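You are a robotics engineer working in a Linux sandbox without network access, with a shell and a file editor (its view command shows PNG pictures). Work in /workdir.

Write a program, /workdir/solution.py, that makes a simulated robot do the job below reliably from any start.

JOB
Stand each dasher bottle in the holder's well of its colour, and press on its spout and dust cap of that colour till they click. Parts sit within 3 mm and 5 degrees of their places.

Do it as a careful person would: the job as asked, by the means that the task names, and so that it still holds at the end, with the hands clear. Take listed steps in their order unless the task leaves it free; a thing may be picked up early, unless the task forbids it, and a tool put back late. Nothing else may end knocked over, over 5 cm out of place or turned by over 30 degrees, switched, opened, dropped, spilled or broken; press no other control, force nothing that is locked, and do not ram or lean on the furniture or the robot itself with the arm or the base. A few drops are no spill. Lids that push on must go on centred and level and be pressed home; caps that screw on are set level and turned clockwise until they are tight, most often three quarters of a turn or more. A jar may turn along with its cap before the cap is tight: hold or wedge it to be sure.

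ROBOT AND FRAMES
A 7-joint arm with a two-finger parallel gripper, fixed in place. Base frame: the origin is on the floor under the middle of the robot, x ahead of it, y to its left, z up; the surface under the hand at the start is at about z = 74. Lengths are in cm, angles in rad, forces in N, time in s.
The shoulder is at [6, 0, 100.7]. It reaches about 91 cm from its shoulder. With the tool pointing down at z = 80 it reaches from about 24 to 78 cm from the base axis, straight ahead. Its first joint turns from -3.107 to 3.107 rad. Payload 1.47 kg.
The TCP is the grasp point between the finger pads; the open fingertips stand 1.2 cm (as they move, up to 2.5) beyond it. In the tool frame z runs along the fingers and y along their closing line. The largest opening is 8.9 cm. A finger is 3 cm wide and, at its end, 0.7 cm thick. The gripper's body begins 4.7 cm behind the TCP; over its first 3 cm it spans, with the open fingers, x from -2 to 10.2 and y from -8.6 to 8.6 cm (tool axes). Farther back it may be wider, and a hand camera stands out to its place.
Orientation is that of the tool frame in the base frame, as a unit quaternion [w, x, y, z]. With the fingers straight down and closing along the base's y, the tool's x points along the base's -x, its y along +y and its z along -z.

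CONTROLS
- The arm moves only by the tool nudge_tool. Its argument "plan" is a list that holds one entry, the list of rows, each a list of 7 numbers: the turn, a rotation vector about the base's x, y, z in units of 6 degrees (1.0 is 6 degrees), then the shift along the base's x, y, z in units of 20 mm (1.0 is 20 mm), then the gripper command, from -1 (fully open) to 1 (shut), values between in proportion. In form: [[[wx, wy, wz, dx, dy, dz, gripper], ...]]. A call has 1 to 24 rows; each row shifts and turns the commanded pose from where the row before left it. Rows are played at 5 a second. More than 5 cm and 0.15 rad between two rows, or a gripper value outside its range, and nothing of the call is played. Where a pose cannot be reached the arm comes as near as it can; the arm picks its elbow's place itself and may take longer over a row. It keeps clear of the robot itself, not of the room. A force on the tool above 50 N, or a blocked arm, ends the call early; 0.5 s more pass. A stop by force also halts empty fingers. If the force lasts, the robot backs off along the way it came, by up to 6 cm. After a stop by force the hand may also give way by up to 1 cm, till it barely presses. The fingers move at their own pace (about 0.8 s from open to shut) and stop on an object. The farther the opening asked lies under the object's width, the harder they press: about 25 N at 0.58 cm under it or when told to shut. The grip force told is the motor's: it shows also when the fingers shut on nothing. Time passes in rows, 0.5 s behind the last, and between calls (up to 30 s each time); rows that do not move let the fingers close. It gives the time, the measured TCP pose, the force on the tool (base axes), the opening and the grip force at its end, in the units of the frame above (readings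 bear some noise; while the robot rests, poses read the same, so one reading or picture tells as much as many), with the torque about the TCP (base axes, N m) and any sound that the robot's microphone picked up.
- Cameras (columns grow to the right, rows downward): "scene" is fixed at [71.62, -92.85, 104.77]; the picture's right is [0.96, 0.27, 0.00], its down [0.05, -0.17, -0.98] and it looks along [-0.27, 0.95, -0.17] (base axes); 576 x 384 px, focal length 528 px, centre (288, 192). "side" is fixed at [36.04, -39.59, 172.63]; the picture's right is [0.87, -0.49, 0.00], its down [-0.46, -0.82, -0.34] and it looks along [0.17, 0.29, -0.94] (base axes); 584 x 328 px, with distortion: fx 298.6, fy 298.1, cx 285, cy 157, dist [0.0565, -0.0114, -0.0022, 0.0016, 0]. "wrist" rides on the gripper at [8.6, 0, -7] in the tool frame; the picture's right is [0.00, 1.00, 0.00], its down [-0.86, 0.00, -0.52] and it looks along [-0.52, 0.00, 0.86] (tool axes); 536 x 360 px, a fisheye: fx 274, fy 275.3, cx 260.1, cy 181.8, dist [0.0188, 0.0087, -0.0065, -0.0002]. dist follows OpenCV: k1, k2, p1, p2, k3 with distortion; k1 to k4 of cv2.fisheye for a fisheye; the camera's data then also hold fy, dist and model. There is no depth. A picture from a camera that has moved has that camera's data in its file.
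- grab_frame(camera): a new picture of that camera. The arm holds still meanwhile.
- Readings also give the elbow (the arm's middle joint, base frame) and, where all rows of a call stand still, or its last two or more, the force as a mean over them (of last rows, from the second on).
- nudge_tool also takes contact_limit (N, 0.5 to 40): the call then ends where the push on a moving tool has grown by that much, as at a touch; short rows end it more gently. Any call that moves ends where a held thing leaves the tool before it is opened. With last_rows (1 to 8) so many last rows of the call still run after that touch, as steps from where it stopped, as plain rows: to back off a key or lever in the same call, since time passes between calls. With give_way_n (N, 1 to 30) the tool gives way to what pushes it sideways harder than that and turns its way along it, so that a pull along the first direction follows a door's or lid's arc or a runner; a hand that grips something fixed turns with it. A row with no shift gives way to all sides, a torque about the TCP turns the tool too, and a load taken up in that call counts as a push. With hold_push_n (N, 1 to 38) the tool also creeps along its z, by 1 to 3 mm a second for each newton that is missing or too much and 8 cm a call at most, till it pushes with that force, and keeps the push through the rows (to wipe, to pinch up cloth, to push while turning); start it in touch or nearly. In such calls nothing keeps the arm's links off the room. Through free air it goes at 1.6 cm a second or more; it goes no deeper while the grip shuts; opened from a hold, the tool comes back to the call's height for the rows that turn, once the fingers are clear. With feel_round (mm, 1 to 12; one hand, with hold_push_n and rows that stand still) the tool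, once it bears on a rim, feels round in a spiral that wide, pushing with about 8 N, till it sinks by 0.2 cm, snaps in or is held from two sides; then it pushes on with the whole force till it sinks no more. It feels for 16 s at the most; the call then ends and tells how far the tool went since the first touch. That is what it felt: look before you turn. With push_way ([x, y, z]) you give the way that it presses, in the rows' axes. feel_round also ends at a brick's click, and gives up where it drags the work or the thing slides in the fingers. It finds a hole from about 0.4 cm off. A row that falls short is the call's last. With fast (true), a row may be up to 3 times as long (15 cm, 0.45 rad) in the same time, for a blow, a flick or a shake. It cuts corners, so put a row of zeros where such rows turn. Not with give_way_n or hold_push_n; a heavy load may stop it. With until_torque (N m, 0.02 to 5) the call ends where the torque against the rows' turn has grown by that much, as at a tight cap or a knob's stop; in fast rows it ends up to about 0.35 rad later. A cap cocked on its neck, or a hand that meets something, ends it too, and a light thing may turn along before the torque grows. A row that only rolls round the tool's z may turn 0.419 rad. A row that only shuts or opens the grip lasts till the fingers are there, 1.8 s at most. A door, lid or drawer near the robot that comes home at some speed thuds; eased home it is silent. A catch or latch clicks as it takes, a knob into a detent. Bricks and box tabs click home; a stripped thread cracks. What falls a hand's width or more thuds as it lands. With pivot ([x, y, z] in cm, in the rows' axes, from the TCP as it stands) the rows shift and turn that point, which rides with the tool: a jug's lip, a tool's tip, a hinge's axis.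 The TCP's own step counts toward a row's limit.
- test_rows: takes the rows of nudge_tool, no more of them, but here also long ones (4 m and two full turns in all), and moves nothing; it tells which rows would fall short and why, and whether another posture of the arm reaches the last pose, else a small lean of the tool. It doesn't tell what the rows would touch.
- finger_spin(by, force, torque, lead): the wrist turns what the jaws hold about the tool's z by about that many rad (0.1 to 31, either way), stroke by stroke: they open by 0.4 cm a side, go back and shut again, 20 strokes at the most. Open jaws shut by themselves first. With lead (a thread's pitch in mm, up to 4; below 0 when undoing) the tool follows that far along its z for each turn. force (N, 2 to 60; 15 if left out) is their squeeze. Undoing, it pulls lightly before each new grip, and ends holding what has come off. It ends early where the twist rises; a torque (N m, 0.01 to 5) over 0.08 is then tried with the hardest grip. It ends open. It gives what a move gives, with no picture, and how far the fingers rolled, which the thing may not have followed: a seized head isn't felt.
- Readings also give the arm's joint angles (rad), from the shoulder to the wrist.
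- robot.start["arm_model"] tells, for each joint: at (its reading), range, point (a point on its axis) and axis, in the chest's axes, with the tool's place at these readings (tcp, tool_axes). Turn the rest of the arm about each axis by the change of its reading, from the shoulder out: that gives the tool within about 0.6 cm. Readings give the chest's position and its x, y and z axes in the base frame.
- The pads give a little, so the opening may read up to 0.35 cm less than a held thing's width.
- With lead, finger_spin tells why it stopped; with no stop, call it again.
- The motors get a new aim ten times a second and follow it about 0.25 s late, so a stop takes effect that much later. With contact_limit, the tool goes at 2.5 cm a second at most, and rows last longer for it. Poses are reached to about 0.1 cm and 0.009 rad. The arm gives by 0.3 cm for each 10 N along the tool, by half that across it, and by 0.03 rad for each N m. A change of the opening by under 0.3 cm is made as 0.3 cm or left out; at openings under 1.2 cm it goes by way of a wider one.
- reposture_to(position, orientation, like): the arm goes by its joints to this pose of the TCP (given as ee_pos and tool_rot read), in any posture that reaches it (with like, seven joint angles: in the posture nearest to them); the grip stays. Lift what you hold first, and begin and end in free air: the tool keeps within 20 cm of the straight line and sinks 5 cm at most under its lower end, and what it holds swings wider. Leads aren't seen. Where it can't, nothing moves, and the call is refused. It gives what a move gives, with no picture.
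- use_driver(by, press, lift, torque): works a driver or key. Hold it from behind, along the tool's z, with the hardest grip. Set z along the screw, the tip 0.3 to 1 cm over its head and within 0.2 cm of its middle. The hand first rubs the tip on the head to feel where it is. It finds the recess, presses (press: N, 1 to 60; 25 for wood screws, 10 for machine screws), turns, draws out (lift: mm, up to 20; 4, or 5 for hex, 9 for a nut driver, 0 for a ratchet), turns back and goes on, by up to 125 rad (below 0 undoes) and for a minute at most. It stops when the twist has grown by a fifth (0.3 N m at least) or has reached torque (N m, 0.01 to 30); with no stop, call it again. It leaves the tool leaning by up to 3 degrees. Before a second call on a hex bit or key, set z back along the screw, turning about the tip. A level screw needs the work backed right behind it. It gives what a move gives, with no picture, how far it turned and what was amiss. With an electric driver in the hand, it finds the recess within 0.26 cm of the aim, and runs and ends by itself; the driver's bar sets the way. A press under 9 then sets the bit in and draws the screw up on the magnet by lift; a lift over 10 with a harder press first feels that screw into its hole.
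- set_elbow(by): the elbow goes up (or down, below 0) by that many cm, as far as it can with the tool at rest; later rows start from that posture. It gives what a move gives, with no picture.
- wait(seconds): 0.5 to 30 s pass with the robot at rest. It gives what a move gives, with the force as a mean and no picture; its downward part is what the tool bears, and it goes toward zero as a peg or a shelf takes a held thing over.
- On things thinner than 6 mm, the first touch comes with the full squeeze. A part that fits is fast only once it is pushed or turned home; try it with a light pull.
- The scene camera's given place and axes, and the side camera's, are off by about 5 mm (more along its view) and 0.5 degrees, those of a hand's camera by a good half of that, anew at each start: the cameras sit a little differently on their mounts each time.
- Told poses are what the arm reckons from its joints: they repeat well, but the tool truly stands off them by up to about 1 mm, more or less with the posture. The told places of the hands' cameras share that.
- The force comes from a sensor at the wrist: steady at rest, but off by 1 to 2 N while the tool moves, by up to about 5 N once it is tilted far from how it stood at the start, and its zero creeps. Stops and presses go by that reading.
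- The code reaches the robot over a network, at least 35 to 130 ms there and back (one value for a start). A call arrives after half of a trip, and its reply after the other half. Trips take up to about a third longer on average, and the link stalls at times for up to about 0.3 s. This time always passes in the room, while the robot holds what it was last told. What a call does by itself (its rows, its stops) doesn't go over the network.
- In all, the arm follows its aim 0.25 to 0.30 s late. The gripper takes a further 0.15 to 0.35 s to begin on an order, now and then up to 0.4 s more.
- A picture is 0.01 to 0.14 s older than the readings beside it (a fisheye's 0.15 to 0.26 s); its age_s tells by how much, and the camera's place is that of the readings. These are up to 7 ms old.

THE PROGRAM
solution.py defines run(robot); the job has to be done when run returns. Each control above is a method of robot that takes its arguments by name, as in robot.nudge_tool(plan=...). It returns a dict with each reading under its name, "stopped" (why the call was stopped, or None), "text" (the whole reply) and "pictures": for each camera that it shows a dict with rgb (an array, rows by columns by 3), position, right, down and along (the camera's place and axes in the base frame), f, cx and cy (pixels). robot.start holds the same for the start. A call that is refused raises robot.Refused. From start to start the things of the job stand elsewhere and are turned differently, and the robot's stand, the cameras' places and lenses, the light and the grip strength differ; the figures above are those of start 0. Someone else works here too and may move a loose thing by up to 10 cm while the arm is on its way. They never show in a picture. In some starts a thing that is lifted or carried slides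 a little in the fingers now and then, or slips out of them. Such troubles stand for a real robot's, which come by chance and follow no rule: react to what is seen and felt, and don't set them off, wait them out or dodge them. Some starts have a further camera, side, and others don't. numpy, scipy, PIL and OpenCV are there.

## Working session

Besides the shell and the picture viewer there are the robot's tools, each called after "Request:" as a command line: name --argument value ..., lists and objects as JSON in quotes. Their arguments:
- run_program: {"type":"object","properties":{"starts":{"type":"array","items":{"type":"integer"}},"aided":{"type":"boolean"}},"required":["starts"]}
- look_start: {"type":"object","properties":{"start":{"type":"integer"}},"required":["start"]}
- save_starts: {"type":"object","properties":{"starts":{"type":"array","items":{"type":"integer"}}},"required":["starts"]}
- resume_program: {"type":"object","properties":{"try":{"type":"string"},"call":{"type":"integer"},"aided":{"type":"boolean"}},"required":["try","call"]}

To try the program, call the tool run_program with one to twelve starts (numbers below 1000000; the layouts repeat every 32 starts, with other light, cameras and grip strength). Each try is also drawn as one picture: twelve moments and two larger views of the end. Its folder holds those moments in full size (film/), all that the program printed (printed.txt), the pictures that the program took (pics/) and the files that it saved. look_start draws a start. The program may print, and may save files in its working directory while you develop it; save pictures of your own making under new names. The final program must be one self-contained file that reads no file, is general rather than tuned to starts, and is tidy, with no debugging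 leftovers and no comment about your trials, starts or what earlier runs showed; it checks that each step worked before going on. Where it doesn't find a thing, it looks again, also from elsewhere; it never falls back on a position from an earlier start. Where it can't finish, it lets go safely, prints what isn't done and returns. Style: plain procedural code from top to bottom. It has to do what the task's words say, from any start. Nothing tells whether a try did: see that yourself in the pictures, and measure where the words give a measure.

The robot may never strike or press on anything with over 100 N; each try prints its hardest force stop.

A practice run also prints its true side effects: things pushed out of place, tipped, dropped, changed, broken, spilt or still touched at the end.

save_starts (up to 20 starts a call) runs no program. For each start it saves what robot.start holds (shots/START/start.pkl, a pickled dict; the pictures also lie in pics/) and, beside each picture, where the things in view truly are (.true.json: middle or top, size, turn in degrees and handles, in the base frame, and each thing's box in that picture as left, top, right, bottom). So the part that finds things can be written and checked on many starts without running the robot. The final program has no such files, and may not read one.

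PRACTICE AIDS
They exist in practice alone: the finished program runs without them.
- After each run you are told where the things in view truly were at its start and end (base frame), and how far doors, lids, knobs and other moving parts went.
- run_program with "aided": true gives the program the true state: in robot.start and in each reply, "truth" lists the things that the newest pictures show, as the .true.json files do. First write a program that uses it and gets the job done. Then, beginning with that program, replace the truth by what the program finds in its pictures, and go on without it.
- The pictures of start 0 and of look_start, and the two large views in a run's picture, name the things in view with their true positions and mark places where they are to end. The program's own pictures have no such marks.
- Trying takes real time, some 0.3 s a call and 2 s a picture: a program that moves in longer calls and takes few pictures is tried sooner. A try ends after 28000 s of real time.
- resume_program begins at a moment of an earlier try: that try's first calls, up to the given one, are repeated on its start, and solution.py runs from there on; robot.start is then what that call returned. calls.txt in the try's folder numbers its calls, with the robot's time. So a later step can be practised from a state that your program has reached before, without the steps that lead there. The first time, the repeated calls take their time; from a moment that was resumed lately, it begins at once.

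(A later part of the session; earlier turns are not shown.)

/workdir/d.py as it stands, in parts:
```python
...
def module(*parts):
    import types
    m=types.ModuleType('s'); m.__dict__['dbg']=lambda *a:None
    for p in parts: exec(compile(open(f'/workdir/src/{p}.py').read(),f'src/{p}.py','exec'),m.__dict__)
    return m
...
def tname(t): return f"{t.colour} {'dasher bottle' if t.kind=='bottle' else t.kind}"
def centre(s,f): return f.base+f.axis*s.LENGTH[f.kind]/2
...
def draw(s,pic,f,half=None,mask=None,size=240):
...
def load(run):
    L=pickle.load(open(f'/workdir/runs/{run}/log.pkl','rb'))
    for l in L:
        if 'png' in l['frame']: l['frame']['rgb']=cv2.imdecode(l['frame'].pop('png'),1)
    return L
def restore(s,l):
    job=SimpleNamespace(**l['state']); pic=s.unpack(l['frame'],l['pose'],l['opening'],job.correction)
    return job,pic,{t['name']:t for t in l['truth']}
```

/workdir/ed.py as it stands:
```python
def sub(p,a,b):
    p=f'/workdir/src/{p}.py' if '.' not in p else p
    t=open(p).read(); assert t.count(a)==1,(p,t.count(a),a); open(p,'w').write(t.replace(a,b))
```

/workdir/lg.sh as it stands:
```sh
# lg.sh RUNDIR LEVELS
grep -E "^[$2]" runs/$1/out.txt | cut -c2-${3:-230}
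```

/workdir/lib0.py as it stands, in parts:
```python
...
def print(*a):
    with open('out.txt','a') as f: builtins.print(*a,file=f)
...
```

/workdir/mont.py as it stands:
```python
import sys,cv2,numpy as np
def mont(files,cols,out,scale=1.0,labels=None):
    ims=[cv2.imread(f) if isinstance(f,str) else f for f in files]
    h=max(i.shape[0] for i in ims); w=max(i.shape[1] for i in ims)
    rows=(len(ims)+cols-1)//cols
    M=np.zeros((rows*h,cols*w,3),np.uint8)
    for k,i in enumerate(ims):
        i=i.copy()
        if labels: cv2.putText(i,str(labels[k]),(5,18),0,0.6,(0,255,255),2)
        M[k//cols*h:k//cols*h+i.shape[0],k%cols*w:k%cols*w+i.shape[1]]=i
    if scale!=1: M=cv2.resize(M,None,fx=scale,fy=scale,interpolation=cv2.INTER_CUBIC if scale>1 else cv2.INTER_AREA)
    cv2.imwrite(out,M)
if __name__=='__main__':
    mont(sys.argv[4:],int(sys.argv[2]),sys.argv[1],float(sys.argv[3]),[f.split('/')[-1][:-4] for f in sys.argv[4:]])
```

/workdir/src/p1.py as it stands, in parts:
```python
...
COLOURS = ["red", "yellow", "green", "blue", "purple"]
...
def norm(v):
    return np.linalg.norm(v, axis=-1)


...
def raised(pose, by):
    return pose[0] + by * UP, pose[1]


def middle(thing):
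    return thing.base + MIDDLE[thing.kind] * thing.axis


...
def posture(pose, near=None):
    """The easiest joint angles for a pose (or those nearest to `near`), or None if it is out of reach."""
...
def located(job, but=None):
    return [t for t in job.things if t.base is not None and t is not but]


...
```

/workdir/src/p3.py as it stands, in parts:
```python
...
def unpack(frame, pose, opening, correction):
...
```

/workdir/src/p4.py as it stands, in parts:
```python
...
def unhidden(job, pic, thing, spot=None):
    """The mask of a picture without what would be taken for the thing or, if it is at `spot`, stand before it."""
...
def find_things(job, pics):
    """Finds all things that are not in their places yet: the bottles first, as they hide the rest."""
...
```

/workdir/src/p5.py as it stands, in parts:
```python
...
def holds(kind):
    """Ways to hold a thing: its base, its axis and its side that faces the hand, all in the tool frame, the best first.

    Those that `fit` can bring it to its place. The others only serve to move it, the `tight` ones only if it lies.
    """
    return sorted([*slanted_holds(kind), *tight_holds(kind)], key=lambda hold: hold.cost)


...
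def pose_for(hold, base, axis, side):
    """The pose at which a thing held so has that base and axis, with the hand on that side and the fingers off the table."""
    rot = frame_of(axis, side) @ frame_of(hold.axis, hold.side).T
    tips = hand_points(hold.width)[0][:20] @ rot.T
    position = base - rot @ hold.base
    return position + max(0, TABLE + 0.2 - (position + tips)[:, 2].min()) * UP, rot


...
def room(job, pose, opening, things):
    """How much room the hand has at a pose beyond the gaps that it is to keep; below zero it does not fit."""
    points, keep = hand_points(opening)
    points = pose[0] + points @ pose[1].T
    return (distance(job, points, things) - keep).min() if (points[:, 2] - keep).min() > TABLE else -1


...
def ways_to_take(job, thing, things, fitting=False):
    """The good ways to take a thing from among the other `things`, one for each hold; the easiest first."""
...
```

Request:
run_program --starts '[2,6,9,19]' --aided true

```text
start 2: the program ran to its end; ended at 1884 s after 927 calls; force stops 0; side effects: none; picture: runs/016_start2/film.png
truly, at the start (base frame, cm): red dasher bottle middle [47.4, 21.9, 79.2], turned 166.0 degrees; yellow dasher bottle middle [70.0, 1.1, 79.2], turned -146.0 degrees; green dasher bottle middle [78.1, 7.0, 79.2], turned 54.0 degrees; blue dasher bottle middle [62.0, 10.6, 79.2], turned -140.0 degrees; purple dasher bottle middle [59.7, 22.4, 79.2], turned -110.0 degrees; red spout middle [52.1, 26.7, 75.3], turned -140.0 degrees; red dust cap middle [40.9, -4.4, 74.8], turned 155.0 degrees; yellow spout middle [45.4, -10.7, 75.3], turned -152.0 degrees; yellow dust cap middle [32.9, 11.7, 74.8], turned 50.0 degrees; green spout middle [73.1, 11.5, 75.3], turned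 -13.0 degrees; green dust cap middle [74.2, -8.5, 74.8], turned -123.0 degrees; blue spout middle [31.4, 0.5, 75.3], turned -156.0 degrees; blue dust cap middle [56.5, 16.5, 74.8], turned 146.0 degrees; purple spout middle [57.1, -20.7, 75.3], turned 166.0 degrees; purple dust cap middle [26.7, 5.9, 74.8], turned 58.0 degrees; spout block middle [46.8, -0.6, 75.3], turned -45.0 degrees
truly, at the end (base frame, cm): red dasher bottle middle [43.7, 15.6, 80.2], turned 45.0 degrees; yellow dasher bottle middle [48.7, 10.9, 80.2], turned -146.0 degrees; green dasher bottle middle [53.3, 6.0, 80.2], turned 54.0 degrees; blue dasher bottle middle [58.2, 1.3, 80.2], turned -155.0 degrees; purple dasher bottle middle [63.7, -3.5, 80.6], turned -138.0 degrees; red spout middle [63.6, 10.1, 75.3], turned 8.0 degrees; red dust cap middle [40.9, -4.4, 74.8], turned 155.0 degrees; yellow spout middle [48.7, 10.9, 86.9], turned 99.0 degrees; yellow dust cap middle [48.7, 10.9, 88.6], turned 73.0 degrees; green spout middle [53.3, 6.0, 86.9], turned 70.0 degrees; green dust cap middle [53.3, 6.0, 88.6], turned 38.0 degrees; blue spout middle [58.2, 1.3, 86.9], turned 83.0 degrees; blue dust cap middle [58.2, 1.3, 88.6], turned -59.0 degrees; purple spout middle [57.1, -20.7, 75.3], turned 166.0 degrees; purple dust cap middle [26.7, 5.9, 74.8], turned 58.0 degrees; spout block middle [46.8, -0.6, 75.3], turned -45.0 degrees
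Not done: purple bottle, red spout, purple spout, red dust cap, purple dust cap

start 6: the program ran to its end; ended at 1139 s after 584 calls; force stops 0; side effects: none; picture: runs/016_start6/film.png
truly, at the start (base frame, cm): red dasher bottle middle [70.1, -6.7, 79.2], turned -86.0 degrees; yellow dasher bottle middle [60.9, 27.9, 79.2], turned -42.0 degrees; green dasher bottle middle [60.1, -13.7, 79.2], turned 154.0 degrees; blue dasher bottle middle [45.1, 24.5, 79.2], turned 94.0 degrees; purple dasher bottle middle [71.4, 19.6, 79.2], turned -107.0 degrees; red spout middle [71.0, 7.8, 75.3], turned -149.0 degrees; red dust cap middle [62.9, 2.6, 74.8], turned -124.0 degrees; yellow spout middle [38.2, 23.3, 75.3], turned 139.0 degrees; yellow dust cap middle [36.8, 8.9, 74.8], turned 57.0 degrees; green spout middle [31.9, 19.9, 75.3], turned -156.0 degrees; green dust cap middle [36.3, -14.5, 74.8], turned -20.0 degrees; blue spout middle [61.5, 20.2, 75.3], turned 91.0 degrees; blue dust cap middle [63.7, 9.2, 74.8], turned 159.0 degrees; purple spout middle [32.2, -0.2, 75.3], turned 126.0 degrees; purple dust cap middle [35.2, -9.7, 74.8], turned 81.0 degrees; spout block middle [42.7, 6.5, 75.3], turned -90.0 degrees
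truly, at the end (base frame, cm): red dasher bottle middle [52.0, 20.0, 80.2], turned -50.0 degrees; yellow dasher bottle middle [52.5, 12.9, 80.5], turned -41.0 degrees; green dasher bottle middle [52.1, 6.5, 80.2], turned 172.0 degrees; blue dasher bottle middle [51.9, -0.4, 80.2], turned 5.0 degrees; purple dasher bottle middle [51.9, -7.2, 80.2], turned -137.0 degrees; red spout middle [52.0, 20.0, 86.9], turned 97.0 degrees; red dust cap middle [52.0, 20.0, 88.6], turned 102.0 degrees; yellow spout middle [38.2, 23.3, 75.3], turned 139.0 degrees; yellow dust cap middle [36.8, 8.9, 74.8], turned 57.0 degrees; green spout middle [52.1, 6.5, 86.9], turned -36.0 degrees; green dust cap middle [52.1, 6.5, 88.6], turned 60.0 degrees; blue spout middle [51.9, -0.4, 86.9], turned -172.0 degrees; blue dust cap middle [51.9, -0.4, 88.6], turned -53.0 degrees; purple spout middle [51.9, -7.2, 86.9], turned -84.0 degrees; purple dust cap middle [51.9, -7.2, 88.6], turned -77.0 degrees; spout block middle [42.7, 6.5, 75.3], turned -90.0 degrees
Not done: yellow bottle, yellow spout, yellow dust cap

start 9: the program ran to its end; ended at 1586 s after 778 calls; force stops 0; side effects: none; picture: runs/016_start9/film.png
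truly, at the start (base frame, cm): red dasher bottle middle [69.0, -14.4, 79.2], turned 110.0 degrees; yellow dasher bottle middle [47.2, 26.6, 79.2], turned -122.0 degrees; green dasher bottle middle [58.9, -17.5, 79.2], turned -68.0 degrees; blue dasher bottle middle [25.8, 4.0, 79.2], turned -12.0 degrees; purple dasher bottle middle [73.0, -4.4, 79.2], turned 177.0 degrees; red spout middle [57.5, 6.9, 75.3], turned -92.0 degrees; red dust cap middle [36.5, -12.2, 74.8], turned -97.0 degrees; yellow spout middle [50.3, -25.3, 75.3], turned -150.0 degrees; yellow dust cap middle [54.5, 22.1, 74.8], turned -150.0 degrees; green spout middle [45.4, 19.4, 75.3], turned 48.0 degrees; green dust cap middle [55.8, -22.5, 74.8], turned 147.0 degrees; blue spout middle [60.6, 18.2, 75.3], turned 110.0 degrees; blue dust cap middle [70.4, 9.2, 74.8], turned -103.0 degrees; purple spout middle [65.9, 2.0, 75.3], turned 127.0 degrees; purple dust cap middle [51.4, 15.9, 74.8], turned -29.0 degrees; spout block middle [43.3, -4.1, 75.3], turned -45.0 degrees
truly, at the end (base frame, cm): red dasher bottle middle [40.3, 12.0, 80.2], turned 139.0 degrees; yellow dasher bottle middle [44.9, 7.3, 80.2], turned 166.0 degrees; green dasher bottle middle [49.9, 2.6, 80.2], turned -52.0 degrees; blue dasher bottle middle [54.7, -2.3, 80.2], turned -26.0 degrees; purple dasher bottle middle [59.5, -7.2, 80.2], turned 174.0 degrees; red spout middle [40.3, 12.0, 86.9], turned 4.0 degrees; red dust cap middle [40.3, 12.0, 88.6], turned 14.0 degrees; yellow spout middle [44.9, 7.3, 86.9], turned 22.0 degrees; yellow dust cap middle [44.9, 7.3, 88.6], turned 66.0 degrees; green spout middle [49.9, 2.6, 86.9], turned 52.0 degrees; green dust cap middle [49.9, 2.6, 88.6], turned 69.0 degrees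; blue spout middle [54.7, -2.3, 86.9], turned 34.0 degrees; blue dust cap middle [54.7, -2.3, 88.6], turned 53.0 degrees; purple spout middle [59.5, -7.2, 86.9], turned 67.0 degrees; purple dust cap middle [59.5, -7.2, 88.6], turned 45.0 degrees; spout block middle [43.3, -4.1, 75.3], turned -45.0 degrees
All bottles stand in their wells with spouts and dust caps on.

start 19: the program ran to its end; ended at 1358 s after 606 calls; force stops 0; side effects: none; picture: runs/016_start19/film.png
truly, at the start (base frame, cm): red dasher bottle middle [53.1, 56.0, 79.2], turned 94.0 degrees; yellow dasher bottle middle [27.9, 54.5, 79.2], turned 179.0 degrees; green dasher bottle middle [38.5, 55.3, 79.2], turned -125.0 degrees; blue dasher bottle middle [42.0, 20.1, 79.2], turned 169.0 degrees; purple dasher bottle middle [63.6, 54.5, 79.2], turned -146.0 degrees; red spout middle [51.4, 42.4, 75.3], turned 118.0 degrees; red dust cap middle [32.7, 19.0, 74.8], turned 3.0 degrees; yellow spout middle [68.4, 39.3, 75.3], turned -40.0 degrees; yellow dust cap middle [26.4, 22.5, 74.8], turned 10.0 degrees; green spout middle [21.5, 36.0, 75.3], turned -148.0 degrees; green dust cap middle [42.3, 49.2, 74.8], turned -17.0 degrees; blue spout middle [31.7, 45.7, 75.3], turned 67.0 degrees; blue dust cap middle [59.2, 18.4, 74.8], turned 160.0 degrees; purple spout middle [48.5, 20.8, 75.3], turned -170.0 degrees; purple dust cap middle [26.2, 27.8, 74.8], turned 178.0 degrees; spout block middle [43.5, 27.7, 75.3], turned 0.0 degrees
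truly, at the end (base frame, cm): red dasher bottle middle [29.9, 36.9, 80.2], turned 110.0 degrees; yellow dasher bottle middle [65.2, 32.1, 76.2], turned -151.0 degrees; green dasher bottle middle [43.4, 37.0, 80.2], turned -140.0 degrees; blue dasher bottle middle [50.7, 37.7, 80.6], turned -179.0 degrees; purple dasher bottle middle [57.2, 37.0, 80.2], turned -159.0 degrees; red spout middle [29.9, 36.9, 86.9], turned 118.0 degrees; red dust cap middle [29.9, 36.9, 88.6], turned 127.0 degrees; yellow spout middle [68.4, 39.3, 75.3], turned -40.0 degrees; yellow dust cap middle [26.4, 22.5, 74.8], turned 10.0 degrees; green spout middle [43.4, 37.0, 86.9], turned -56.0 degrees; green dust cap middle [43.4, 37.0, 88.6], turned 135.0 degrees; blue spout middle [31.7, 45.7, 75.3], turned 67.0 degrees; blue dust cap middle [59.2, 18.4, 74.8], turned 160.0 degrees; purple spout middle [57.2, 37.0, 86.9], turned -139.0 degrees; purple dust cap middle [57.2, 37.0, 88.6], turned -158.0 degrees; spout block middle [43.5, 27.7, 75.3], turned 0.0 degrees
Not done: yellow bottle, blue bottle, yellow spout, blue spout, yellow dust cap, blue dust cap
```

```bash
cd /workdir && for s in 2 19; do echo == $s; sh lg.sh 016_start$s 0 200 | grep -v "PLAN.*cost=[01]\.[0-9]$" | sed 's/[yrgbp][sd]:\.[0-9]*e\.[0-4] //g' | head -70; done
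```

```text
== 2
[28|37] SURVEY rb:.62e.1 yb:.60e.1 gb:.70e.1 bb:.76e.1 pb:.73e.1 pd:.70e.3
[46|85] TRUTH MOVED red dasher bottle [68.9, -17.8, 79.5] -> [68.8, -16.1, 78.5] tilt 57
[47|86] TRUTH MOVED red dasher bottle [68.8, -16.1, 78.5] -> [71.8, -14.5, 76.2] tilt 90
[47|88] STAGED topple {'name': 'red dasher bottle', 'centre': [71.8, -14.5, 76.2], 'size': [4.4, 4.4, 10.5], 'yaw': 171.0, 'tilt': 90, 'foot_top_z': [73.1, 79.3]}
[63|108] SURVEY rb:.51e.1 yb:.59e.1 gb:.69e.1 bb:.77e.1 pb:.72e.1 pd:.69e.3
[102|204] TRUTH MOVED purple dasher bottle [62.9, -3.6, 80.3] -> [63.7, -3.5, 80.5] tilt 12
[104|210] STAGED tilt purple dasher bottle 11
[120|231] SURVEY rb:.53e.2 yb:.60e.1 gb:.69e.1 pb:.38e.4 pd:.70e.3
[124|251] route [67.71 -2.91 95.96] NO ROUTE
[125|252] TAKE FAILED
[141|273] SURVEY rb:.52e.1 yb:.60e.1 gb:.68e.1 pb:.39e.4 pd:.71e.3
[145|294] route [67.74 -2.93 95.96] NO ROUTE
[146|296] TAKE FAILED
[162|318] SURVEY rb:.51e.1 yb:.59e.1 gb:.68e.1 pb:.39e.4 pd:.69e.3
[166|340] route [67.71 -2.98 95.96] NO ROUTE
[167|341] TAKE FAILED
[183|362] SURVEY rb:.51e.1 yb:.61e.1 gb:.68e.1 pb:.38e.5 pd:.70e.3
[187|385] route [67.7  -2.96 95.96] NO ROUTE
[188|387] TAKE FAILED
[204|408] SURVEY rb:.52e.1 yb:.60e.1 gb:.68e.1 pb:.40e.4 pd:.69e.3
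[208|433] route [67.81 -2.93 95.96] NO ROUTE
[209|434] TAKE FAILED
[225|454] SURVEY rb:.51e.1 yb:.59e.1 gb:.69e.1 pb:.41e.4 pd:.69e.3
[229|476] route [67.71 -2.97 95.96] NO ROUTE
[230|477] TAKE FAILED
[246|497] SURVEY rb:.51e.1 yb:.60e.1 gb:.68e.1 pb:.39e.3 pd:.70e.3
[250|519] route [67.72 -2.9  95.96] NO ROUTE
[251|520] TAKE FAILED
[267|542] SURVEY rb:.50e.1 yb:.60e.1 gb:.69e.1 pb:.38e.4 pd:.70e.3
[326|679] TRUTH MOVED red dasher bottle [43.8, 15.6, 80.3] -> [43.1, 15.4, 80.6] tilt 11
[328|685] STAGED tilt red dasher bottle 11
[344|702] TOP yellow bottle 0.75 off 0.91 err 0.9
[344|702] SURVEY pb:.42e.5 pd:.70e.3
[366|755] IN HAND red spout offset(tool) [ 0.07  0.01 -0.08] dtilt 6 z 87.08 nudge_tool
[368|761] IN HAND red spout offset(tool) [ 0.01  0.   -0.11] dtilt -1 z 90.54 nudge_tool
[368|763] FIT FAILED
[390|798] SURVEY pb:.43e.5 pd:.70e.3
[433|890] IN HAND red spout offset(tool) [ 0.02 -0.04 -0.14] dtilt 9 z 87.5 nudge_tool
[435|897] FIT FAILED
[436|897] IN HAND red spout offset(tool) [ 0.03  0.02 -0.21] dtilt -11 z 81.62 nudge_tool
[457|932] TOP red bottle 0.87 off 0.96 err 0.79
[457|932] SURVEY pb:.41e.5 pd:.70e.3
[480|984] PLAN red spout slant -75 w=2.6 open=4.4 cost=2.1
[490|1001] IN HAND red spout offset(tool) [ 0.37 -0.    0.1 ] dtilt 5 z 91.14 nudge_tool
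[495|1019] IN HAND red spout offset(tool) [ 0.34  0.01 -0.21] dtilt 7 z 86.62 nudge_tool
[496|1024] FIT FAILED
[497|1024] IN HAND red spout offset(tool) [ 0.34 -0.03 -0.19] dtilt -8 z 81.41 nudge_tool
[519|1059] TOP red bottle 0.86 off 1.05 err 0.64
[519|1059] SURVEY pb:.41e.6 pd:.69e.1
[522|1072] PLAN red spout slant 50 w=2.6 open=4.4 cost=2.3
[533|1094] IN HAND red spout offset(tool) [-0.17  0.04  0.24] dtilt 1 z 92.47 nudge_tool
[542|1113] IN HAND red spout offset(tool) [-0.16  0.01  0.09] dtilt 10 z 88.04 nudge_tool
[544|1120] FIT FAILED
[545|1120] IN HAND red spout offset(tool) [-0.22 -0.04  0.12] dtilt -7 z 81.61 nudge_tool
[567|1159] TOP red bottle 0.84 off 1.2 err 0.59
[567|1159] SURVEY pb:.43e.5 pd:.70e.2
[570|1171] PLAN red spout slant -50 w=2.6 open=4.4 cost=2.9
[586|1208] IN HAND red spout offset(tool) [-0.08  0.02  0.04] dtilt 8 z 86.67 nudge_tool
[587|1212] FIT FAILED
[609|1248] TOP red bottle 0.85 off 1.1 err 0.64
[609|1248] SURVEY pb:.42e.5 pd:.70e.1
[613|1261] PLAN red spout slant 75 w=2.6 open=4.4 cost=3.5
[630|1299] IN HAND red spout offset(tool) [ 0.05 -0.05 -0.11] dtilt 5 z 86.27 nudge_tool
[631|1305] FIT FAILED
[632|1305] IN HAND red spout offset(tool) [ 0.07  0.01 -0.08] dtilt -4 z 81.64 nudge_tool
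[654|1342] TOP red bottle 0.84 off 1.17 err 0.61
[654|1342] SURVEY pb:.43e.5 pd:.70e.1
[657|1355] PLAN red spout slant -60 w=2.6 open=4.4 cost=4.5
[674|1396] FIT FAILED
[696|1433] TOP red bottle 0.86 off 1.25 err 0.59
== 19
[28|37] SURVEY rb:.77e.3 yb:.50e.3 gb:.69e.3 bb:.65e.2 pb:.66e.3 pd:.76e.2
[44|85] TRUTH MOVED yellow dasher bottle [66.9, 29.0, 79.5] -> [66.2, 30.5, 78.4] tilt 58
[45|87] TRUTH MOVED yellow dasher bottle [66.2, 30.5, 78.4] -> [65.2, 32.1, 76.2] tilt 90
[45|88] STAGED topple {'name': 'yellow dasher bottle', 'centre': [65.2, 32.1, 76.2], 'size': [4.4, 4.4, 10.5], 'yaw': -151.0, 'tilt': 90, 'foot_top_z': [73.1, 79.3]}
[61|108] SURVEY rb:.77e.3 yb:MISSING gb:.70e.3 bb:.65e.2 pb:.67e.3 ys:MISSING yd:MISSING pd:.76e.1
[76|140] SURVEY rb:.76e.3 yb:.25e.1 gb:.70e.3 bb:.56e.2 pb:.69e.2 pd:.77e.1
[111|234] TRUTH MOVED blue dasher bottle [50.4, 37.0, 80.3] -> [50.7, 37.7, 80.6] tilt 12
[113|240] STAGED tilt blue dasher bottle 12
[129|260] SURVEY rb:.76e.3 yb:.26e.1 bb:.26e.2 pb:.68e.2 pd:.76e.1
[133|280] route [53.08 41.26 95.96] NO ROUTE
[134|282] TAKE FAILED
[150|302] SURVEY rb:.76e.3 yb:.26e.1 bb:.25e.2 pb:.67e.3 pd:.77e.1
[154|325] route [53.06 41.25 95.96] NO ROUTE
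[155|326] TAKE FAILED
[171|349] SURVEY rb:.77e.3 yb:.26e.1 bb:.25e.2 pb:.67e.3 pd:.74e.1
[175|372] route [53.05 41.27 95.96] NO ROUTE
[176|374] TAKE FAILED
[192|396] SURVEY rb:.76e.3 yb:.27e.1 bb:.25e.2 pb:.67e.3 pd:.74e.2
[196|421] route [53.08 41.25 95.96] NO ROUTE
[197|422] TAKE FAILED
[213|444] SURVEY rb:.76e.3 yb:MISSING bb:.26e.2 pb:.67e.3 ys:MISSING yd:MISSING pd:.74e.2
[228|474] SURVEY rb:.76e.3 yb:.25e.1 bb:.26e.2 pb:.68e.3 pd:.77e.2
[232|502] route [53.19 41.2  95.96] NO ROUTE
[233|504] TAKE FAILED
[249|524] SURVEY rb:.76e.3 yb:.26e.1 bb:.26e.2 pb:.66e.3 pd:.76e.2
[253|547] route [53.13 41.25 95.96] NO ROUTE
[254|548] TAKE FAILED
[270|568] SURVEY rb:.77e.3 yb:.26e.1 bb:.26e.2 pb:.67e.3 pd:.74e.2
[274|591] route [53.11 41.23 95.96] NO ROUTE
[275|593] TAKE FAILED
[291|615] SURVEY rb:.77e.3 yb:MISSING bb:.24e.2 pb:.67e.3 ys:MISSING yd:MISSING pd:.75e.1
[306|644] SURVEY rb:.77e.3 yb:.25e.1 bb:.26e.1 pb:.69e.3 pd:.77e.1
[317|682] IN HAND red dasher bottle offset(tool) [-0.31 -0.09 -0.09] dtilt 0 z 89.21 nudge_tool
[366|795] TRUTH MOVED purple dasher bottle [57.1, 37.0, 80.3] -> [56.8, 36.4, 80.5] tilt 10
[366|795] TRUTH MOVED purple spout [57.1, 37.0, 86.9] -> [56.3, 35.4, 87.0] tilt 10
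[368|801] STAGED tilt purple spout 9
[384|820] TOP purple spout 0.89 off 1.68 err 0.25
[384|820] SURVEY yb:.25e.1 bb:.25e.2 pd:.75e.1
[384|820] STRAIGHTEN purple spout [-0.08 -0.13  0.99] slant 0 w=2.6 open=4.4 cost=0.0
[390|842] TRUTH MOVED purple dasher bottle [56.8, 36.5, 80.5] -> [57.2, 37.1, 80.3] tilt 1
[390|842] TRUTH MOVED purple spout [56.3, 35.7, 87.1] -> [57.3, 37.2, 86.9] tilt 1
[408|887] IN HAND green spout offset(tool) [-0.23 -0.04  0.14] dtilt 1 z 92.38 nudge_tool
[425|931] PLAN red spout site 2.3 turn 270 lean -15 across -1.05 w=1.4 open=3.2 cost=2.8 SHIFT to [49.05 54.56 75.3 ] cost 1.0
[488|1077] TRUTH MOVED red dasher bottle [29.9, 36.9, 80.3] -> [30.5, 37.2, 80.5] tilt 10
[488|1077] TRUTH MOVED red spout [30.0, 36.8, 86.9] -> [31.6, 37.5, 87.0] tilt 10
[488|1077] TRUTH MOVED red dust cap [30.0, 36.8, 88.6] -> [31.9, 37.6, 88.8] tilt 11
[490|1084] STAGED tilt red dust cap 9
[506|1103] TOP red dust cap 0.91 off 1.99 err 0.21
[506|1103] SURVEY yb:.25e.1 bb:.29e.2 pd:.74e.1
[506|1103] STRAIGHTEN red dust cap [0.14 0.04 0.99] slant 0 w=1.75 open=3.5 cost=0.0
[512|1122] TRUTH MOVED red spout [31.4, 37.6, 87.1] -> [30.0, 37.0, 86.9] tilt 1
[512|1122] TRUTH MOVED red dust cap [31.6, 37.7, 88.8] -> [30.0, 37.0, 88.6] tilt 1
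[539|1198] PLAN purple dust cap slant -90 w=1.8 open=3.6 cost=1.5 SHIFT to [41.74 46.69 74.95] cost 0.2
[590|1310] SURVEY yb:MISSING bb:.29e.2 ys:MISSING yd:MISSING bd:.71e.2
[605|1334] SURVEY yb:.25e.1 bb:.34e.2 bd:.72e.2
[606|1358] END real 1600 surveys 17 pics 121 tries [1, 0, 1, 8, 1, 2, 0, 1, 0, 1, 1, 0, 1, 0, 2] left ['yellow dasher bottle', 'blue dasher bottle', 'yellow spout', 'blue spout', 'yellow dust cap', '
```

```bash
cd /workdir && cat > c2.py <<'E'
from d import *
s=module('p1','p2','p3','p4','p5','p6')
L=load('016_start19')
l=[l for l in L if l['call']>80][0]
job,pic,T=restore(s,l)
t=job.things[1]; print(t.base,t.axis,t.match,T['yellow dasher bottle'])
for fitting in (True,False):
    print([(w.hold.label,round(w.cost,1)) for w in s.ways_to_take(job,t,s.located(job,but=t),fitting)])
for h in s.holds('bottle'):
    if not h.tight:
        p=s.pose_for(h,t.base,t.axis,s.UP); print(h.label,p[0],p[1][:,2],s.room(job,p,5.3,s.located(job,but=t)),s.posture(p),s.posture(s.raised(p,18+74-p[0][2])))
ims=[]
for l in [l for l in L if 45<l['call']<=76]:
    pic=restore(s,l)[1]; ims.append(draw(s,pic,t,mask=s.unhidden(job,pic,t,s.middle(t)),size=200))
cv2.imwrite('v/t.png',np.vstack([np.hstack(ims[:5]),np.hstack(ims[5:10])]))
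E
python3 c2.py | cut -c1-400; for s in 6 9; do echo == $s; sh lg.sh 016_start$s 0 160 | grep -v "PLAN.*cost=[01]\.[0-9]$" | sed 's/[yrgbp][sd]:\.[0-9]*e\.[0-4] //g' | awk '{k=$2 $3; if (c[k]++<4) print}' | head -40; done
```

```text
[67.92 27.51 76.2 ] [-0.49  0.87 -0.  ] 0.2510594470910411 {'name': 'yellow dasher bottle', 'centre': [65.2, 32.1, 76.2], 'size': [4.4, 4.4, 10.5], 'yaw': -151.0, 'tilt': 90, 'foot_top_z': [73.1, 79.3]}
[('slant -60', np.float64(0.1)), ('slant 60', np.float64(0.2))]
[('slant -60', np.float64(0.1)), ('slant 60', np.float64(0.2)), ('site 3.5 turn 0 lean 0 across 0', np.float64(0.9))]
slant 0 [62.42 37.2  76.2 ] [ 0.49 -0.87  0.  ] -1 None None
slant 0 [62.42 37.2  76.2 ] [ 0.49 -0.87  0.  ] -1 None None
slant 60 [65.02 32.62 77.78] [ 0.25 -0.43 -0.87] 0.7842418177423273 [ 0.71  1.02 -0.08  1.09 -0.5   1.16 -1.19] [ 0.71  0.87 -0.06  0.96 -0.48  1.42 -1.32]
slant -60 [65.02 32.62 77.78] [ 0.25 -0.43 -0.87] 0.8606372916118012 [ 0.71  1.02 -0.09  1.09 -0.49  1.16  1.95] [ 0.71  0.87 -0.07  0.96 -0.47  1.42  1.82]
slant 15 [62.41 37.22 76.84] [ 0.48 -0.84 -0.26] -1 None None
slant -15 [62.41 37.22 76.84] [ 0.48 -0.84 -0.26] -1 None None
slant 30 [62.46 37.13 77.44] [ 0.43 -0.75 -0.5 ] -1 None None
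slant -30 [62.46 37.13 77.44] [ 0.43 -0.75 -0.5 ] -1.7265614186309084 None None
== 6
[28|37] SURVEY rb:.74e.1 yb:.34e.1 gb:.79e.1 bb:.57e.1 pb:.65e.1 pd:.
[46|86] TRUTH MOVED blue dasher bottle [50.0, -21.6, 79.5] -> [47.6, -25.0, 76.2] tilt 90
[47|88] STAGED topple {'name': 'blue dasher bottle', 'centre': [47.1, -24.9, 76.2], 'size': [4.4, 4.4, 10.5], 'yaw': 176.0, 'tilt': 90, 'foot_top_z': [73.3, 79
[63|107] SURVEY rb:.74e.1 yb:.34e.1 gb:.79e.1 bb:.39e.0 pb:.64e.1 pd:
[102|200] TRUTH MOVED yellow dasher bottle [52.0, 13.3, 80.3] -> [52.5, 12.9, 80.5] tilt 9
[104|206] STAGED tilt yellow dasher bottle 9
[120|225] SURVEY rb:.75e.1 yb:MISSING bb:.39e.0 pb:.64e.1 pd:.82e.1
[135|254] SURVEY rb:.74e.1 yb:MISSING bb:.38e.0 pb:.65e.1 pd:.82e.1
[150|290] SURVEY rb:.73e.1 yb:MISSING bb:.42e.0 pb:.67e.1 pd:.83e.1
[189|395] PLAN blue bottle slant 60 w=4.4 open=6.2 cost=0.0 SHIFT to [ 54.97 -17.45  74.  ] cost 0.3
[229|476] TRUTH MOVED blue dasher bottle [51.9, -0.4, 80.3] -> [51.3, 0.0, 80.6] tilt 11
[231|482] STAGED tilt blue dasher bottle 11
[247|501] TOP blue bottle 0.77 off 1.52 err 0.93
[247|501] SURVEY yb:MISSING pd:.82e.1
[262|528] TOP blue bottle 0.78 off 1.82 err 1.23
[262|528] SURVEY yb:MISSING pd:.83e.1
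[277|560] TOP blue bottle 0.75 off 1.51 err 0.89
[277|560] SURVEY yb:MISSING pd:.83e.1
[277|560] STRAIGHTEN blue bottle [-0.14  0.1   0.98] slant 0 w=2.3 open=4.1 cost=0.0
[283|590] TRUTH MOVED blue dasher bottle [51.4, 0.1, 80.6] -> [51.9, -0.3, 80.3] tilt 1
[319|656] IN HAND purple spout offset(tool) [ 0.3  -0.02  0.12] dtilt 0 z 92.36 nudge_tool
[330|678] PLAN green spout slant -60 w=2.6 open=4.4 cost=2.1
[355|730] STAGED tilt green spout 9
[371|749] TOP green spout 0.9 off 1.43 err 0.44
[371|749] SURVEY yb:MISSING pd:.83e.1
[386|772] TOP green spout 0.94 off 1.46 err 0.3
[401|799] TOP green spout 0.91 off 1.55 err 0.2
[401|799] STRAIGHTEN green spout [ 0.03 -0.15  0.99] slant 0 w=2.6 open=4.4 cost=0.0
[415|833] PLAN blue spout slant 75 w=2.6 open=4.4 cost=3.7
[454|909] REFUSED [-0.5   0.6  -0.07  1.45  0.71  1.92 -2.46] -> [-0.46 -0.76  0.01  2.67  0.01  0.99 -0.01]
[481|958] PLAN red dust cap slant -75 w=1.7 open=3.5 cost=3.0
[502|997] PLAN blue dust cap slant -90 w=1.8 open=3.6 cost=0.3 SHIFT to [61.57 -1.5  74.95] cost 0.1
[512|1011] IN HAND blue dust cap offset(tool) [ 0.17 -0.14 -0.24] dtilt 2 z 89.39 nudge_tool
[584|1139] END real 1253 surveys 14 pics 106 tries [1, 1, 1, 2, 1, 1, 0, 1, 1, 1, 1, 0, 1, 2, 1] left ['yellow dasher bottle', 'yellow spout', 'yellow dust cap
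== 9
[28|40] SURVEY rb:.69e.2 yb:.32e.3 gb:.71e.1 bb:.38e.2 pb:.67e.2 pd:.
[44|88] TRUTH MOVED yellow dasher bottle [64.1, -27.4, 79.6] -> [60.1, -26.9, 76.2] tilt 90
[45|91] STAGED topple {'name': 'yellow dasher bottle', 'centre': [60.1, -26.9, 76.2], 'size': [4.4, 4.4, 10.5], 'yaw': -64.0, 'tilt': 90, 'foot_top_z': [73.8, 
[61|111] SURVEY rb:.68e.2 yb:MISSING gb:.62e.1 bb:.37e.2 pb:.66e.2 ys:MISSING p
[62|111] REFUSED [-0.55 -0.19 -0.05  2.11  0.51  1.19 -1.22] -> [-0.4  -0.88  0.09  2.64  0.43  1.09 -1.25]
[77|147] SURVEY rb:.68e.1 yb:MISSING gb:.63e.1 bb:.36e.4 pb:.60e.2 ys:MISSING yd:MISSING 
[89|183] SURVEY rb:.70e.1 yb:MISSING gb:.64e.1 bb:.40e.3 pb:.61e.2 ys:MISSING yd:MISSING 
[128|292] TRUTH MOVED purple dasher bottle [59.4, -7.1, 80.3] -> [60.0, -7.0, 80.5] tilt 9
[130|298] STAGED tilt purple dasher bottle 9
[146|318] SURVEY rb:.68e.2 yb:MISSING bb:.38e.2 pb:.27e.2 ys:MISSING yd:MISSING pd:.75e.2
[147|318] REFUSED [-0.56 -0.18 -0.04  2.11  0.51  1.19 -1.22] -> [-0.4  -0.88  0.09  2.64  0.43  1.09 -1.25]
[162|353] SURVEY rb:.68e.1 yb:MISSING bb:.37e.3 pb:.29e.4 ys:MISSING yd:MISSING pd:.73e.2
[174|389] SURVEY rb:.70e.1 yb:.25e.4 bb:.41e.3 pb:.31e.4 pd:.74e.2
[187|438] IN HAND purple dasher bottle offset(tool) [ 0.36 -0.02  0.04] dtilt -8 z 90.27 nudge_tool
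[188|439] IN HAND purple dasher bottle offset(tool) [ 0.33 -0.07  0.14] dtilt 7 z 91.29 nudge_tool
[234|531] IN HAND blue dasher bottle offset(tool) [ 0.19  0.06 -0.16] dtilt 0 z 91.26 nudge_tool
[243|552] TRUTH MOVED blue dasher bottle [54.7, -2.3, 80.3] -> [54.1, -2.6, 80.5] tilt 9
[245|558] STAGED tilt blue dasher bottle 9
[261|578] TOP blue bottle 0.79 off 1.18 err 0.83
[261|578] SURVEY yb:MISSING ys:MISSING yd:MISSING pd:.75e.2
[262|578] REFUSED [-0.56 -0.19 -0.04  2.11  0.52  1.19 -1.22] -> [-0.4  -0.88  0.09  2.64  0.43  1.09 -1.25]
[277|608] TOP red bottle 0.83 off 1.21 err 1.23
[277|608] TOP blue bottle 0.79 off 1.16 err 0.69
[277|608] SURVEY yb:MISSING ys:MISSING yd:MISSING pd:.73e.2
[289|637] TOP blue bottle 0.78 off 1.07 err 0.6
[289|637] SURVEY yb:.24e.4 pd:.74e.2
[292|662] PLAN yellow bottle site 9.5 turn 0 lean 0 across 0 w=2.3 open=4.1 cost=1.2 SHIFT to [ 65.42 -15.81  74.  ] cost 0.5
[301|680] IN HAND yellow dasher bottle offset(tool) [-0.56 -0.08  0.05] dtilt 0 z 81.46 nudge_tool
[359|800] FIT FAILED
[381|835] TOP blue bottle 0.79 off 1.05 err 0.66
[381|835] SURVEY yb:.55e.1 pd:.75e.2
[446|972] TRUTH MOVED purple dasher bottle [59.4, -7.2, 80.3] -> [60.0, -7.4, 80.5] tilt 9
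[448|978] STAGED tilt purple spout 9
[464|999] TOP purple spout 0.92 off 1.34 err 0.42
[464|999] SURVEY pd:.75e.2
[464|999] STRAIGHTEN purple spout [ 0.12 -0.05  0.99] slant 0 w=2.6 open=4.4 cost=0.0
[477|1027] PLAN blue spout slant -75 w=2.6 open=4.4 cost=2.3
[523|1118] FIT FAILED
[546|1156] SURVEY pd:.76e.2
[571|1209] PLAN green spout slant 50 w=2.6 open=3.5 cost=2.0
```

View /workdir/v/t.png

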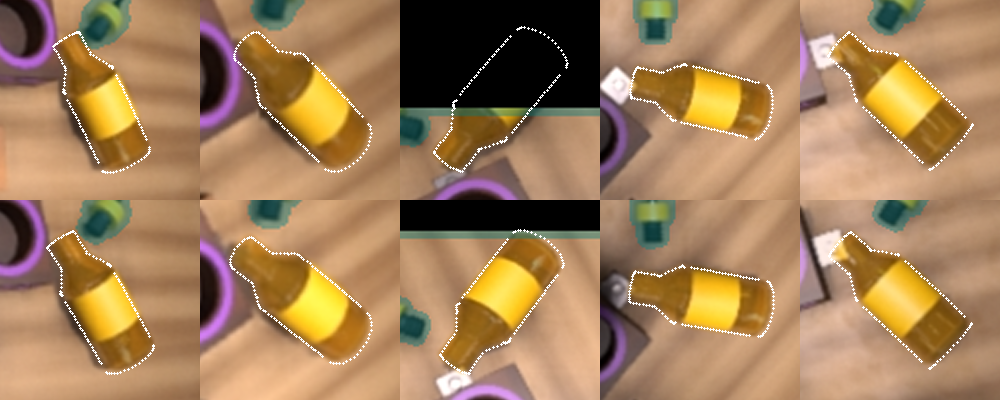

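```bash
cd /workdir && cat > mkbench.py <<'E'
"""collects survey picture sets with state and truth into /tmp/bench/*.pkl"""
from d import *
import re,os,copy
os.makedirs('/tmp/bench',exist_ok=True)
for run in sys.argv[1:]:
    L=pickle.load(open(f'runs/{run}/log.pkl','rb')); pics=[]; n=0
    for line in open(f'runs/{run}/out.txt'):
        m=re.search(r'\] PIC (\d+)',line)
        if m: pics.append(int(m[1]))
        if '] SURVEY' in line:
            sel=pics[-7:-2] if n==0 else [i for i in pics[-5:] if 'tag' not in L[i]]
            st=L[min(pics[-1]+1,len(L)-1)]['state'] if n==0 else L[pics[-1]]['state']
            T={t['name']:t for t in L[pics[-1]]['truth']}
            key=tuple(np.round(T[k]['centre']).tolist().__repr__() for k in sorted(T) if 'bottle' in k or n<1)
            if n==0 or key!=last:
                pickle.dump(dict(pics=[{k:L[i][k] for k in ('frame','pose','opening')} for i in sel],state=st,truth=T),open(f'/tmp/bench/{run}_{n:02d}.pkl','wb'))
            last=key; n+=1
E
python3 mkbench.py $(ls runs | grep -E "^01[346]"); ls /tmp/bench | tr '\n' ' '
cat > bench.py <<'E'
from d import *
from multiprocessing import Pool
s=module('p1','p2','p3','p4','p5','p6')
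def get(f):
    B=pickle.load(open(f,'rb')); job=SimpleNamespace(**B['state']); job.held=None
    for l in B['pics']: l['frame']['rgb']=cv2.imdecode(l['frame'].pop('png'),1)
    return job,[s.unpack(l['frame'],l['pose'],l['opening'],job.correction) for l in B['pics']],B['truth']
def one(f):
    cv2.setNumThreads(1)
    job,pics,T=get(f); t0=time.time(); s.find_things(job,pics); out=''; rec=[]
    for t in job.things:
        if t.home: continue
        tr=T[tname(t)]
        if t.base is None: out+=f' {t.colour[0]}{t.kind[0]}:MISS'; rec.append((t.kind,0,9)); continue
        e=np.linalg.norm(centre(s,t)-tr['centre']); dt=np.degrees(np.arccos(t.axis[2]))-tr['tilt']
        rec.append((t.kind,t.match,e))
        if t.match<{'bottle':0.45,'spout':0.45,'dust cap':0.55}[t.kind] or e>0.45 or abs(dt)>6: out+=f" {t.colour[0]}{t.kind[0]}:{t.match:.2f}e{e:.1f}"+(f"t{tr['tilt']}{dt:+.0f}" if abs(dt)>3 or (t.kind=='bottle' and tr['tilt']>3) else '')
    return os.path.basename(f)[:-4],out,rec,time.time()-t0
import os
if __name__=='__main__':
    fs=sorted(sum((glob.glob(f'/tmp/bench/*{a}*') for a in sys.argv[1:] or ['']),[])); R=[]
    with Pool(2) as p:
        for name,out,rec,t in p.imap(one,fs):
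            R+=rec
            if out: print(name,out,flush=True)
    for k in s.SECTIONS:
        a=np.array([r[1:] for r in R if r[0]==k]); print(k,len(a),'match pct',np.percentile(a[:,0],[0,5,50]),'err pct',np.percentile(a[:,1],[50,95,100]))
E
export OMP_NUM_THREADS=1 OPENBLAS_NUM_THREADS=1; time python3 bench.py
```

```text
013_start11_00.pkl 013_start12_00.pkl 013_start12_01.pkl 013_start14_00.pkl 013_start15_00.pkl 014_start13_00.pkl 014_start13_01.pkl 014_start16_00.pkl 014_start19_00.pkl 014_start2_00.pkl 014_start5_00.pkl 014_start6_00.pkl 014_start7_00.pkl 014_start7_01.pkl 014_start7_02.pkl 014_start9_00.pkl 016_start19_00.pkl 016_start19_01.pkl 016_start19_03.pkl 016_start19_13.pkl 016_start19_14.pkl 016_start2_00.pkl 016_start2_01.pkl 016_start2_02.pkl 016_start2_10.pkl 016_start2_11.pkl 016_start2_18.pkl 016_start2_19.pkl 016_start2_20.pkl 016_start6_00.pkl 016_start6_01.pkl 016_start6_02.pkl 016_start6_05.pkl 016_start6_08.pkl 016_start9_00.pkl 016_start9_01.pkl 016_start9_04.pkl 016_start9_07.pkl 016_start9_10.pkl 016_start9_11.pkl 016_start9_12.pkl 016_start9_13.pkl 016_start9_14.pkl 013_start14_00  yb:0.45e0.1
013_start15_00  bs:0.41e0.3
014_start13_00  yb:0.30e0.2
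014_start13_01  bs:0.44e0.5t71+19
014_start16_00  yb:0.42e0.2
014_start5_00  bs:0.50e0.5t91-13
014_start6_00  yb:0.33e0.1
014_start9_00  yb:0.33e0.3 bb:0.37e0.3
016_start19_01  yb:MISS ys:MISS yd:MISS
016_start19_03  yb:0.26e0.1t90+0 bb:0.26e0.2t12+4
016_start19_13  yb:0.25e0.1t90+0 bb:0.25e0.2t12+4
016_start19_14  yb:0.25e0.1t90+0 bb:0.29e0.2t12+4
016_start2_02  pb:0.38e0.4t11+5
016_start2_10  pb:0.42e0.5t11+5
016_start2_11  pb:0.43e0.5t11+5
016_start2_18  pb:0.43e0.5t11+5
016_start2_19  pb:0.41e0.6t11+5
016_start2_20  pb:0.42e0.5t11+5
016_start6_00  yb:0.34e0.1
016_start6_01  yb:0.34e0.1 bb:0.39e0.0t90+0
016_start6_02  yb:MISS bb:0.39e0.0t90+0
016_start6_05  yb:MISS
016_start6_08  yb:MISS
016_start9_00  yb:0.32e0.3 bb:0.38e0.2
016_start9_01  yb:MISS bb:0.37e0.2 ys:MISS
016_start9_04  yb:MISS bb:0.38e0.2 pb:0.27e0.2t9+7 ys:MISS yd:MISS
016_start9_07  yb:MISS ys:MISS yd:MISS
bottle 134 match pct [0.   0.16 0.64] err pct [0.14 3.51 9.  ]
spout 174 match pct [0.   0.47 0.62] err pct [0.17 0.39 9.  ]
dust cap 199 match pct [0.   0.68 0.76] err pct [0.13 0.27 9.  ]
real	4m13.259s
user	8m10.827s
sys	0m3.468s
```

```bash
cd /workdir && cat > c3.py <<'E'
from bench import *
rows=[]
for f,i in (('014_start13_00',1),('014_start9_00',3),('016_start6_02',1),('016_start9_04',4),('016_start9_04',1)):
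    job,pics,T=get(f'/tmp/bench/{f}.pkl'); t=job.things[i]; tr=T[tname(t)]
    t.base=np.array(tr['centre'])-5.25*s.UP; t.axis=s.UP
    rows.append(np.hstack([draw(s,p,t,size=190) for p in pics]))
cv2.imwrite('v/t.png',np.vstack(rows))
E
python3 c3.py
```

```text
(no output)
```

View /workdir/v/t.png

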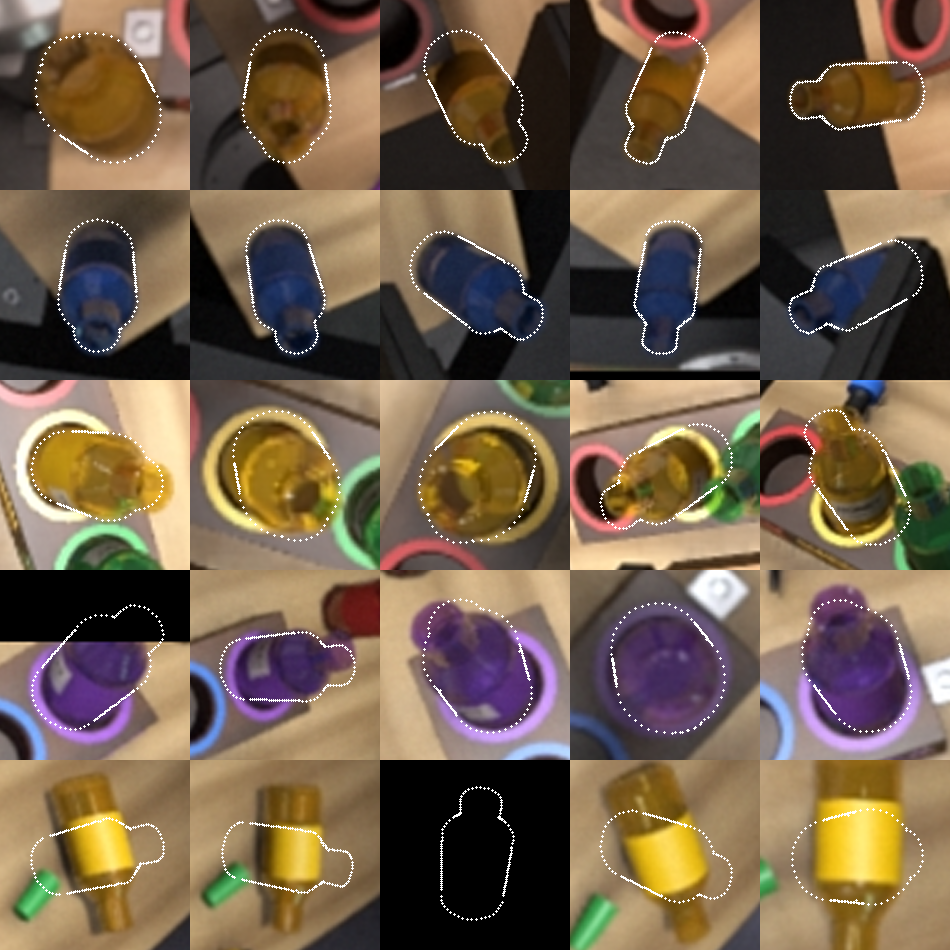

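```bash
cd /workdir && cp -r src src_v2 && python3 - <<'E'
from ed import sub
sub('p1','''COLOURS = ["red", "yellow", "green", "blue", "purple"]
''','''COLOURS = ["red", "yellow", "green", "blue", "purple"]
TINTS = np.float32([[1, -0.75, -0.25], [0.3, 0.7, -1], [-0.6, 1, -0.4], [-0.8, -0.2, 1], [0.2, -1, 0.8]])
''')
sub('p3','''    maps["dark"] = -np.log(image + np.float32(0.08)).mean(2)
''','''    light = np.log(image + np.float32(0.08))
    maps["dark"] = -light.mean(2)
    maps.update({name + " glass": KT * light @ tint + KD * maps["dark"] for name, tint in zip(COLOURS, TINTS)})
''')
sub('p3','''np.gradient(np.log(image + np.float32(0.08)), axis=(0, 1))''','''np.gradient(light, axis=(0, 1))''')
sub('p4','''    centre, first_axis, change =''','''    names = thing.colour, (thing.colour + " glass" if thing.kind == "bottle" else "dark")
    centre, first_axis, change =''')
sub('p4','for name in (thing.colour, "dark"))','for name in names)')
E
cat > c4.py <<'E'
from bench import *
import bench
def one2(a):
    f,kt,kd=a; s.KT,s.KD=kt,kd; cv2.setNumThreads(1)
    job,pics,T=get(f); rec=[]
    for t in job.things:
        if t.kind!='bottle':
            if not t.home: t.base=None
            t.home=True
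    s.find_things(job,pics)
    for t in job.things[:5]:
        if t.home: continue
        tr=T[tname(t)]
        rec.append((os.path.basename(f)[:-4]+t.colour[0],tr['tilt'],0 if t.base is None else t.match,9 if t.base is None else np.linalg.norm(centre(s,t)-tr['centre'])))
    return rec
fs=[f for f in sorted(glob.glob('/tmp/bench/*')) if ('_00' in f and '016' not in f) or f[-18:-4].split('start')[-1] in ('19_01','19_03','2_02','6_02','9_01','9_04')]
for kt,kd in eval(sys.argv[1]):
    with Pool(2) as p: R=sum(p.map(one2,[(f,kt,kd) for f in fs]),[])
    a=np.array([r[1:] for r in R]); up=a[:,0]<3
    print(kt,kd,'upright match',np.percentile(a[up,1],[0,5,50]),'err',np.percentile(a[up,2],[50,95,100]),'|',*[f'{r[0][9:]}:t{r[1]} {r[2]:.2f}e{r[3]:.1f}' for r in R if r[1]>3],flush=True)
E
export OMP_NUM_THREADS=1 OPENBLAS_NUM_THREADS=1; time python3 c4.py "[(0.,1.),(1.,0.),(1.,0.3),(1.5,0.4),(1.,0.6)]"
```

```text
0.0 1.0 upright match [0.3  0.37 0.66] err [0.14 0.27 0.32] | 19_01y:t90 0.00e9.0 19_03y:t90 0.26e0.1 19_03b:t12 0.26e0.2 2_02r:t90 0.53e0.2 2_02p:t11 0.38e0.4 6_02y:t9 0.00e9.0 6_02b:t90 0.39e0.0 9_01y:t90 0.00e9.0 9_04y:t90 0.00e9.0 9_04p:t9 0.27e0.2
1.0 0.0 upright match [0.   0.   0.32] err [0.32 9.   9.  ] | 19_01y:t90 0.55e0.3 19_03y:t90 0.55e0.3 19_03b:t12 0.40e0.3 2_02r:t90 0.47e0.1 2_02p:t11 0.33e0.6 6_02y:t9 0.58e0.3 6_02b:t90 0.58e0.1 9_01y:t90 0.44e0.2 9_04y:t90 0.47e0.1 9_04p:t9 0.00e9.0
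1.0 0.3 upright match [0.31 0.37 0.49] err [0.22 0.39 0.42] | 19_01y:t90 0.61e0.2 19_03y:t90 0.61e0.3 19_03b:t12 0.44e0.3 2_02r:t90 0.56e0.1 2_02p:t11 0.44e0.5 6_02y:t9 0.69e0.4 6_02b:t90 0.65e0.1 9_01y:t90 0.51e0.1 9_04y:t90 0.53e0.1 9_04p:t9 0.24e0.2
1.5 0.4 upright match [0.48 0.5  0.59] err [0.22 0.41 0.44] | 19_01y:t90 0.66e0.2 19_03y:t90 0.67e0.3 19_03b:t12 0.53e0.3 2_02r:t90 0.60e0.1 2_02p:t11 0.55e0.5 6_02y:t9 0.64e0.4 6_02b:t90 0.70e0.1 9_01y:t90 0.58e0.1 9_04y:t90 0.61e0.1 9_04p:t9 0.33e0.3
1.0 0.6 upright match [0.4  0.48 0.62] err [0.19 0.35 0.37] | 19_01y:t90 0.65e0.2 19_03y:t90 0.65e0.2 19_03b:t12 0.46e0.3 2_02r:t90 0.60e0.1 2_02p:t11 0.51e0.5 6_02y:t9 0.69e0.4 6_02b:t90 0.69e0.0 9_01y:t90 0.58e0.0 9_04y:t90 0.59e0.0 9_04p:t9 0.38e0.6
real	4m49.100s
user	9m27.551s
sys	0m3.635s
```

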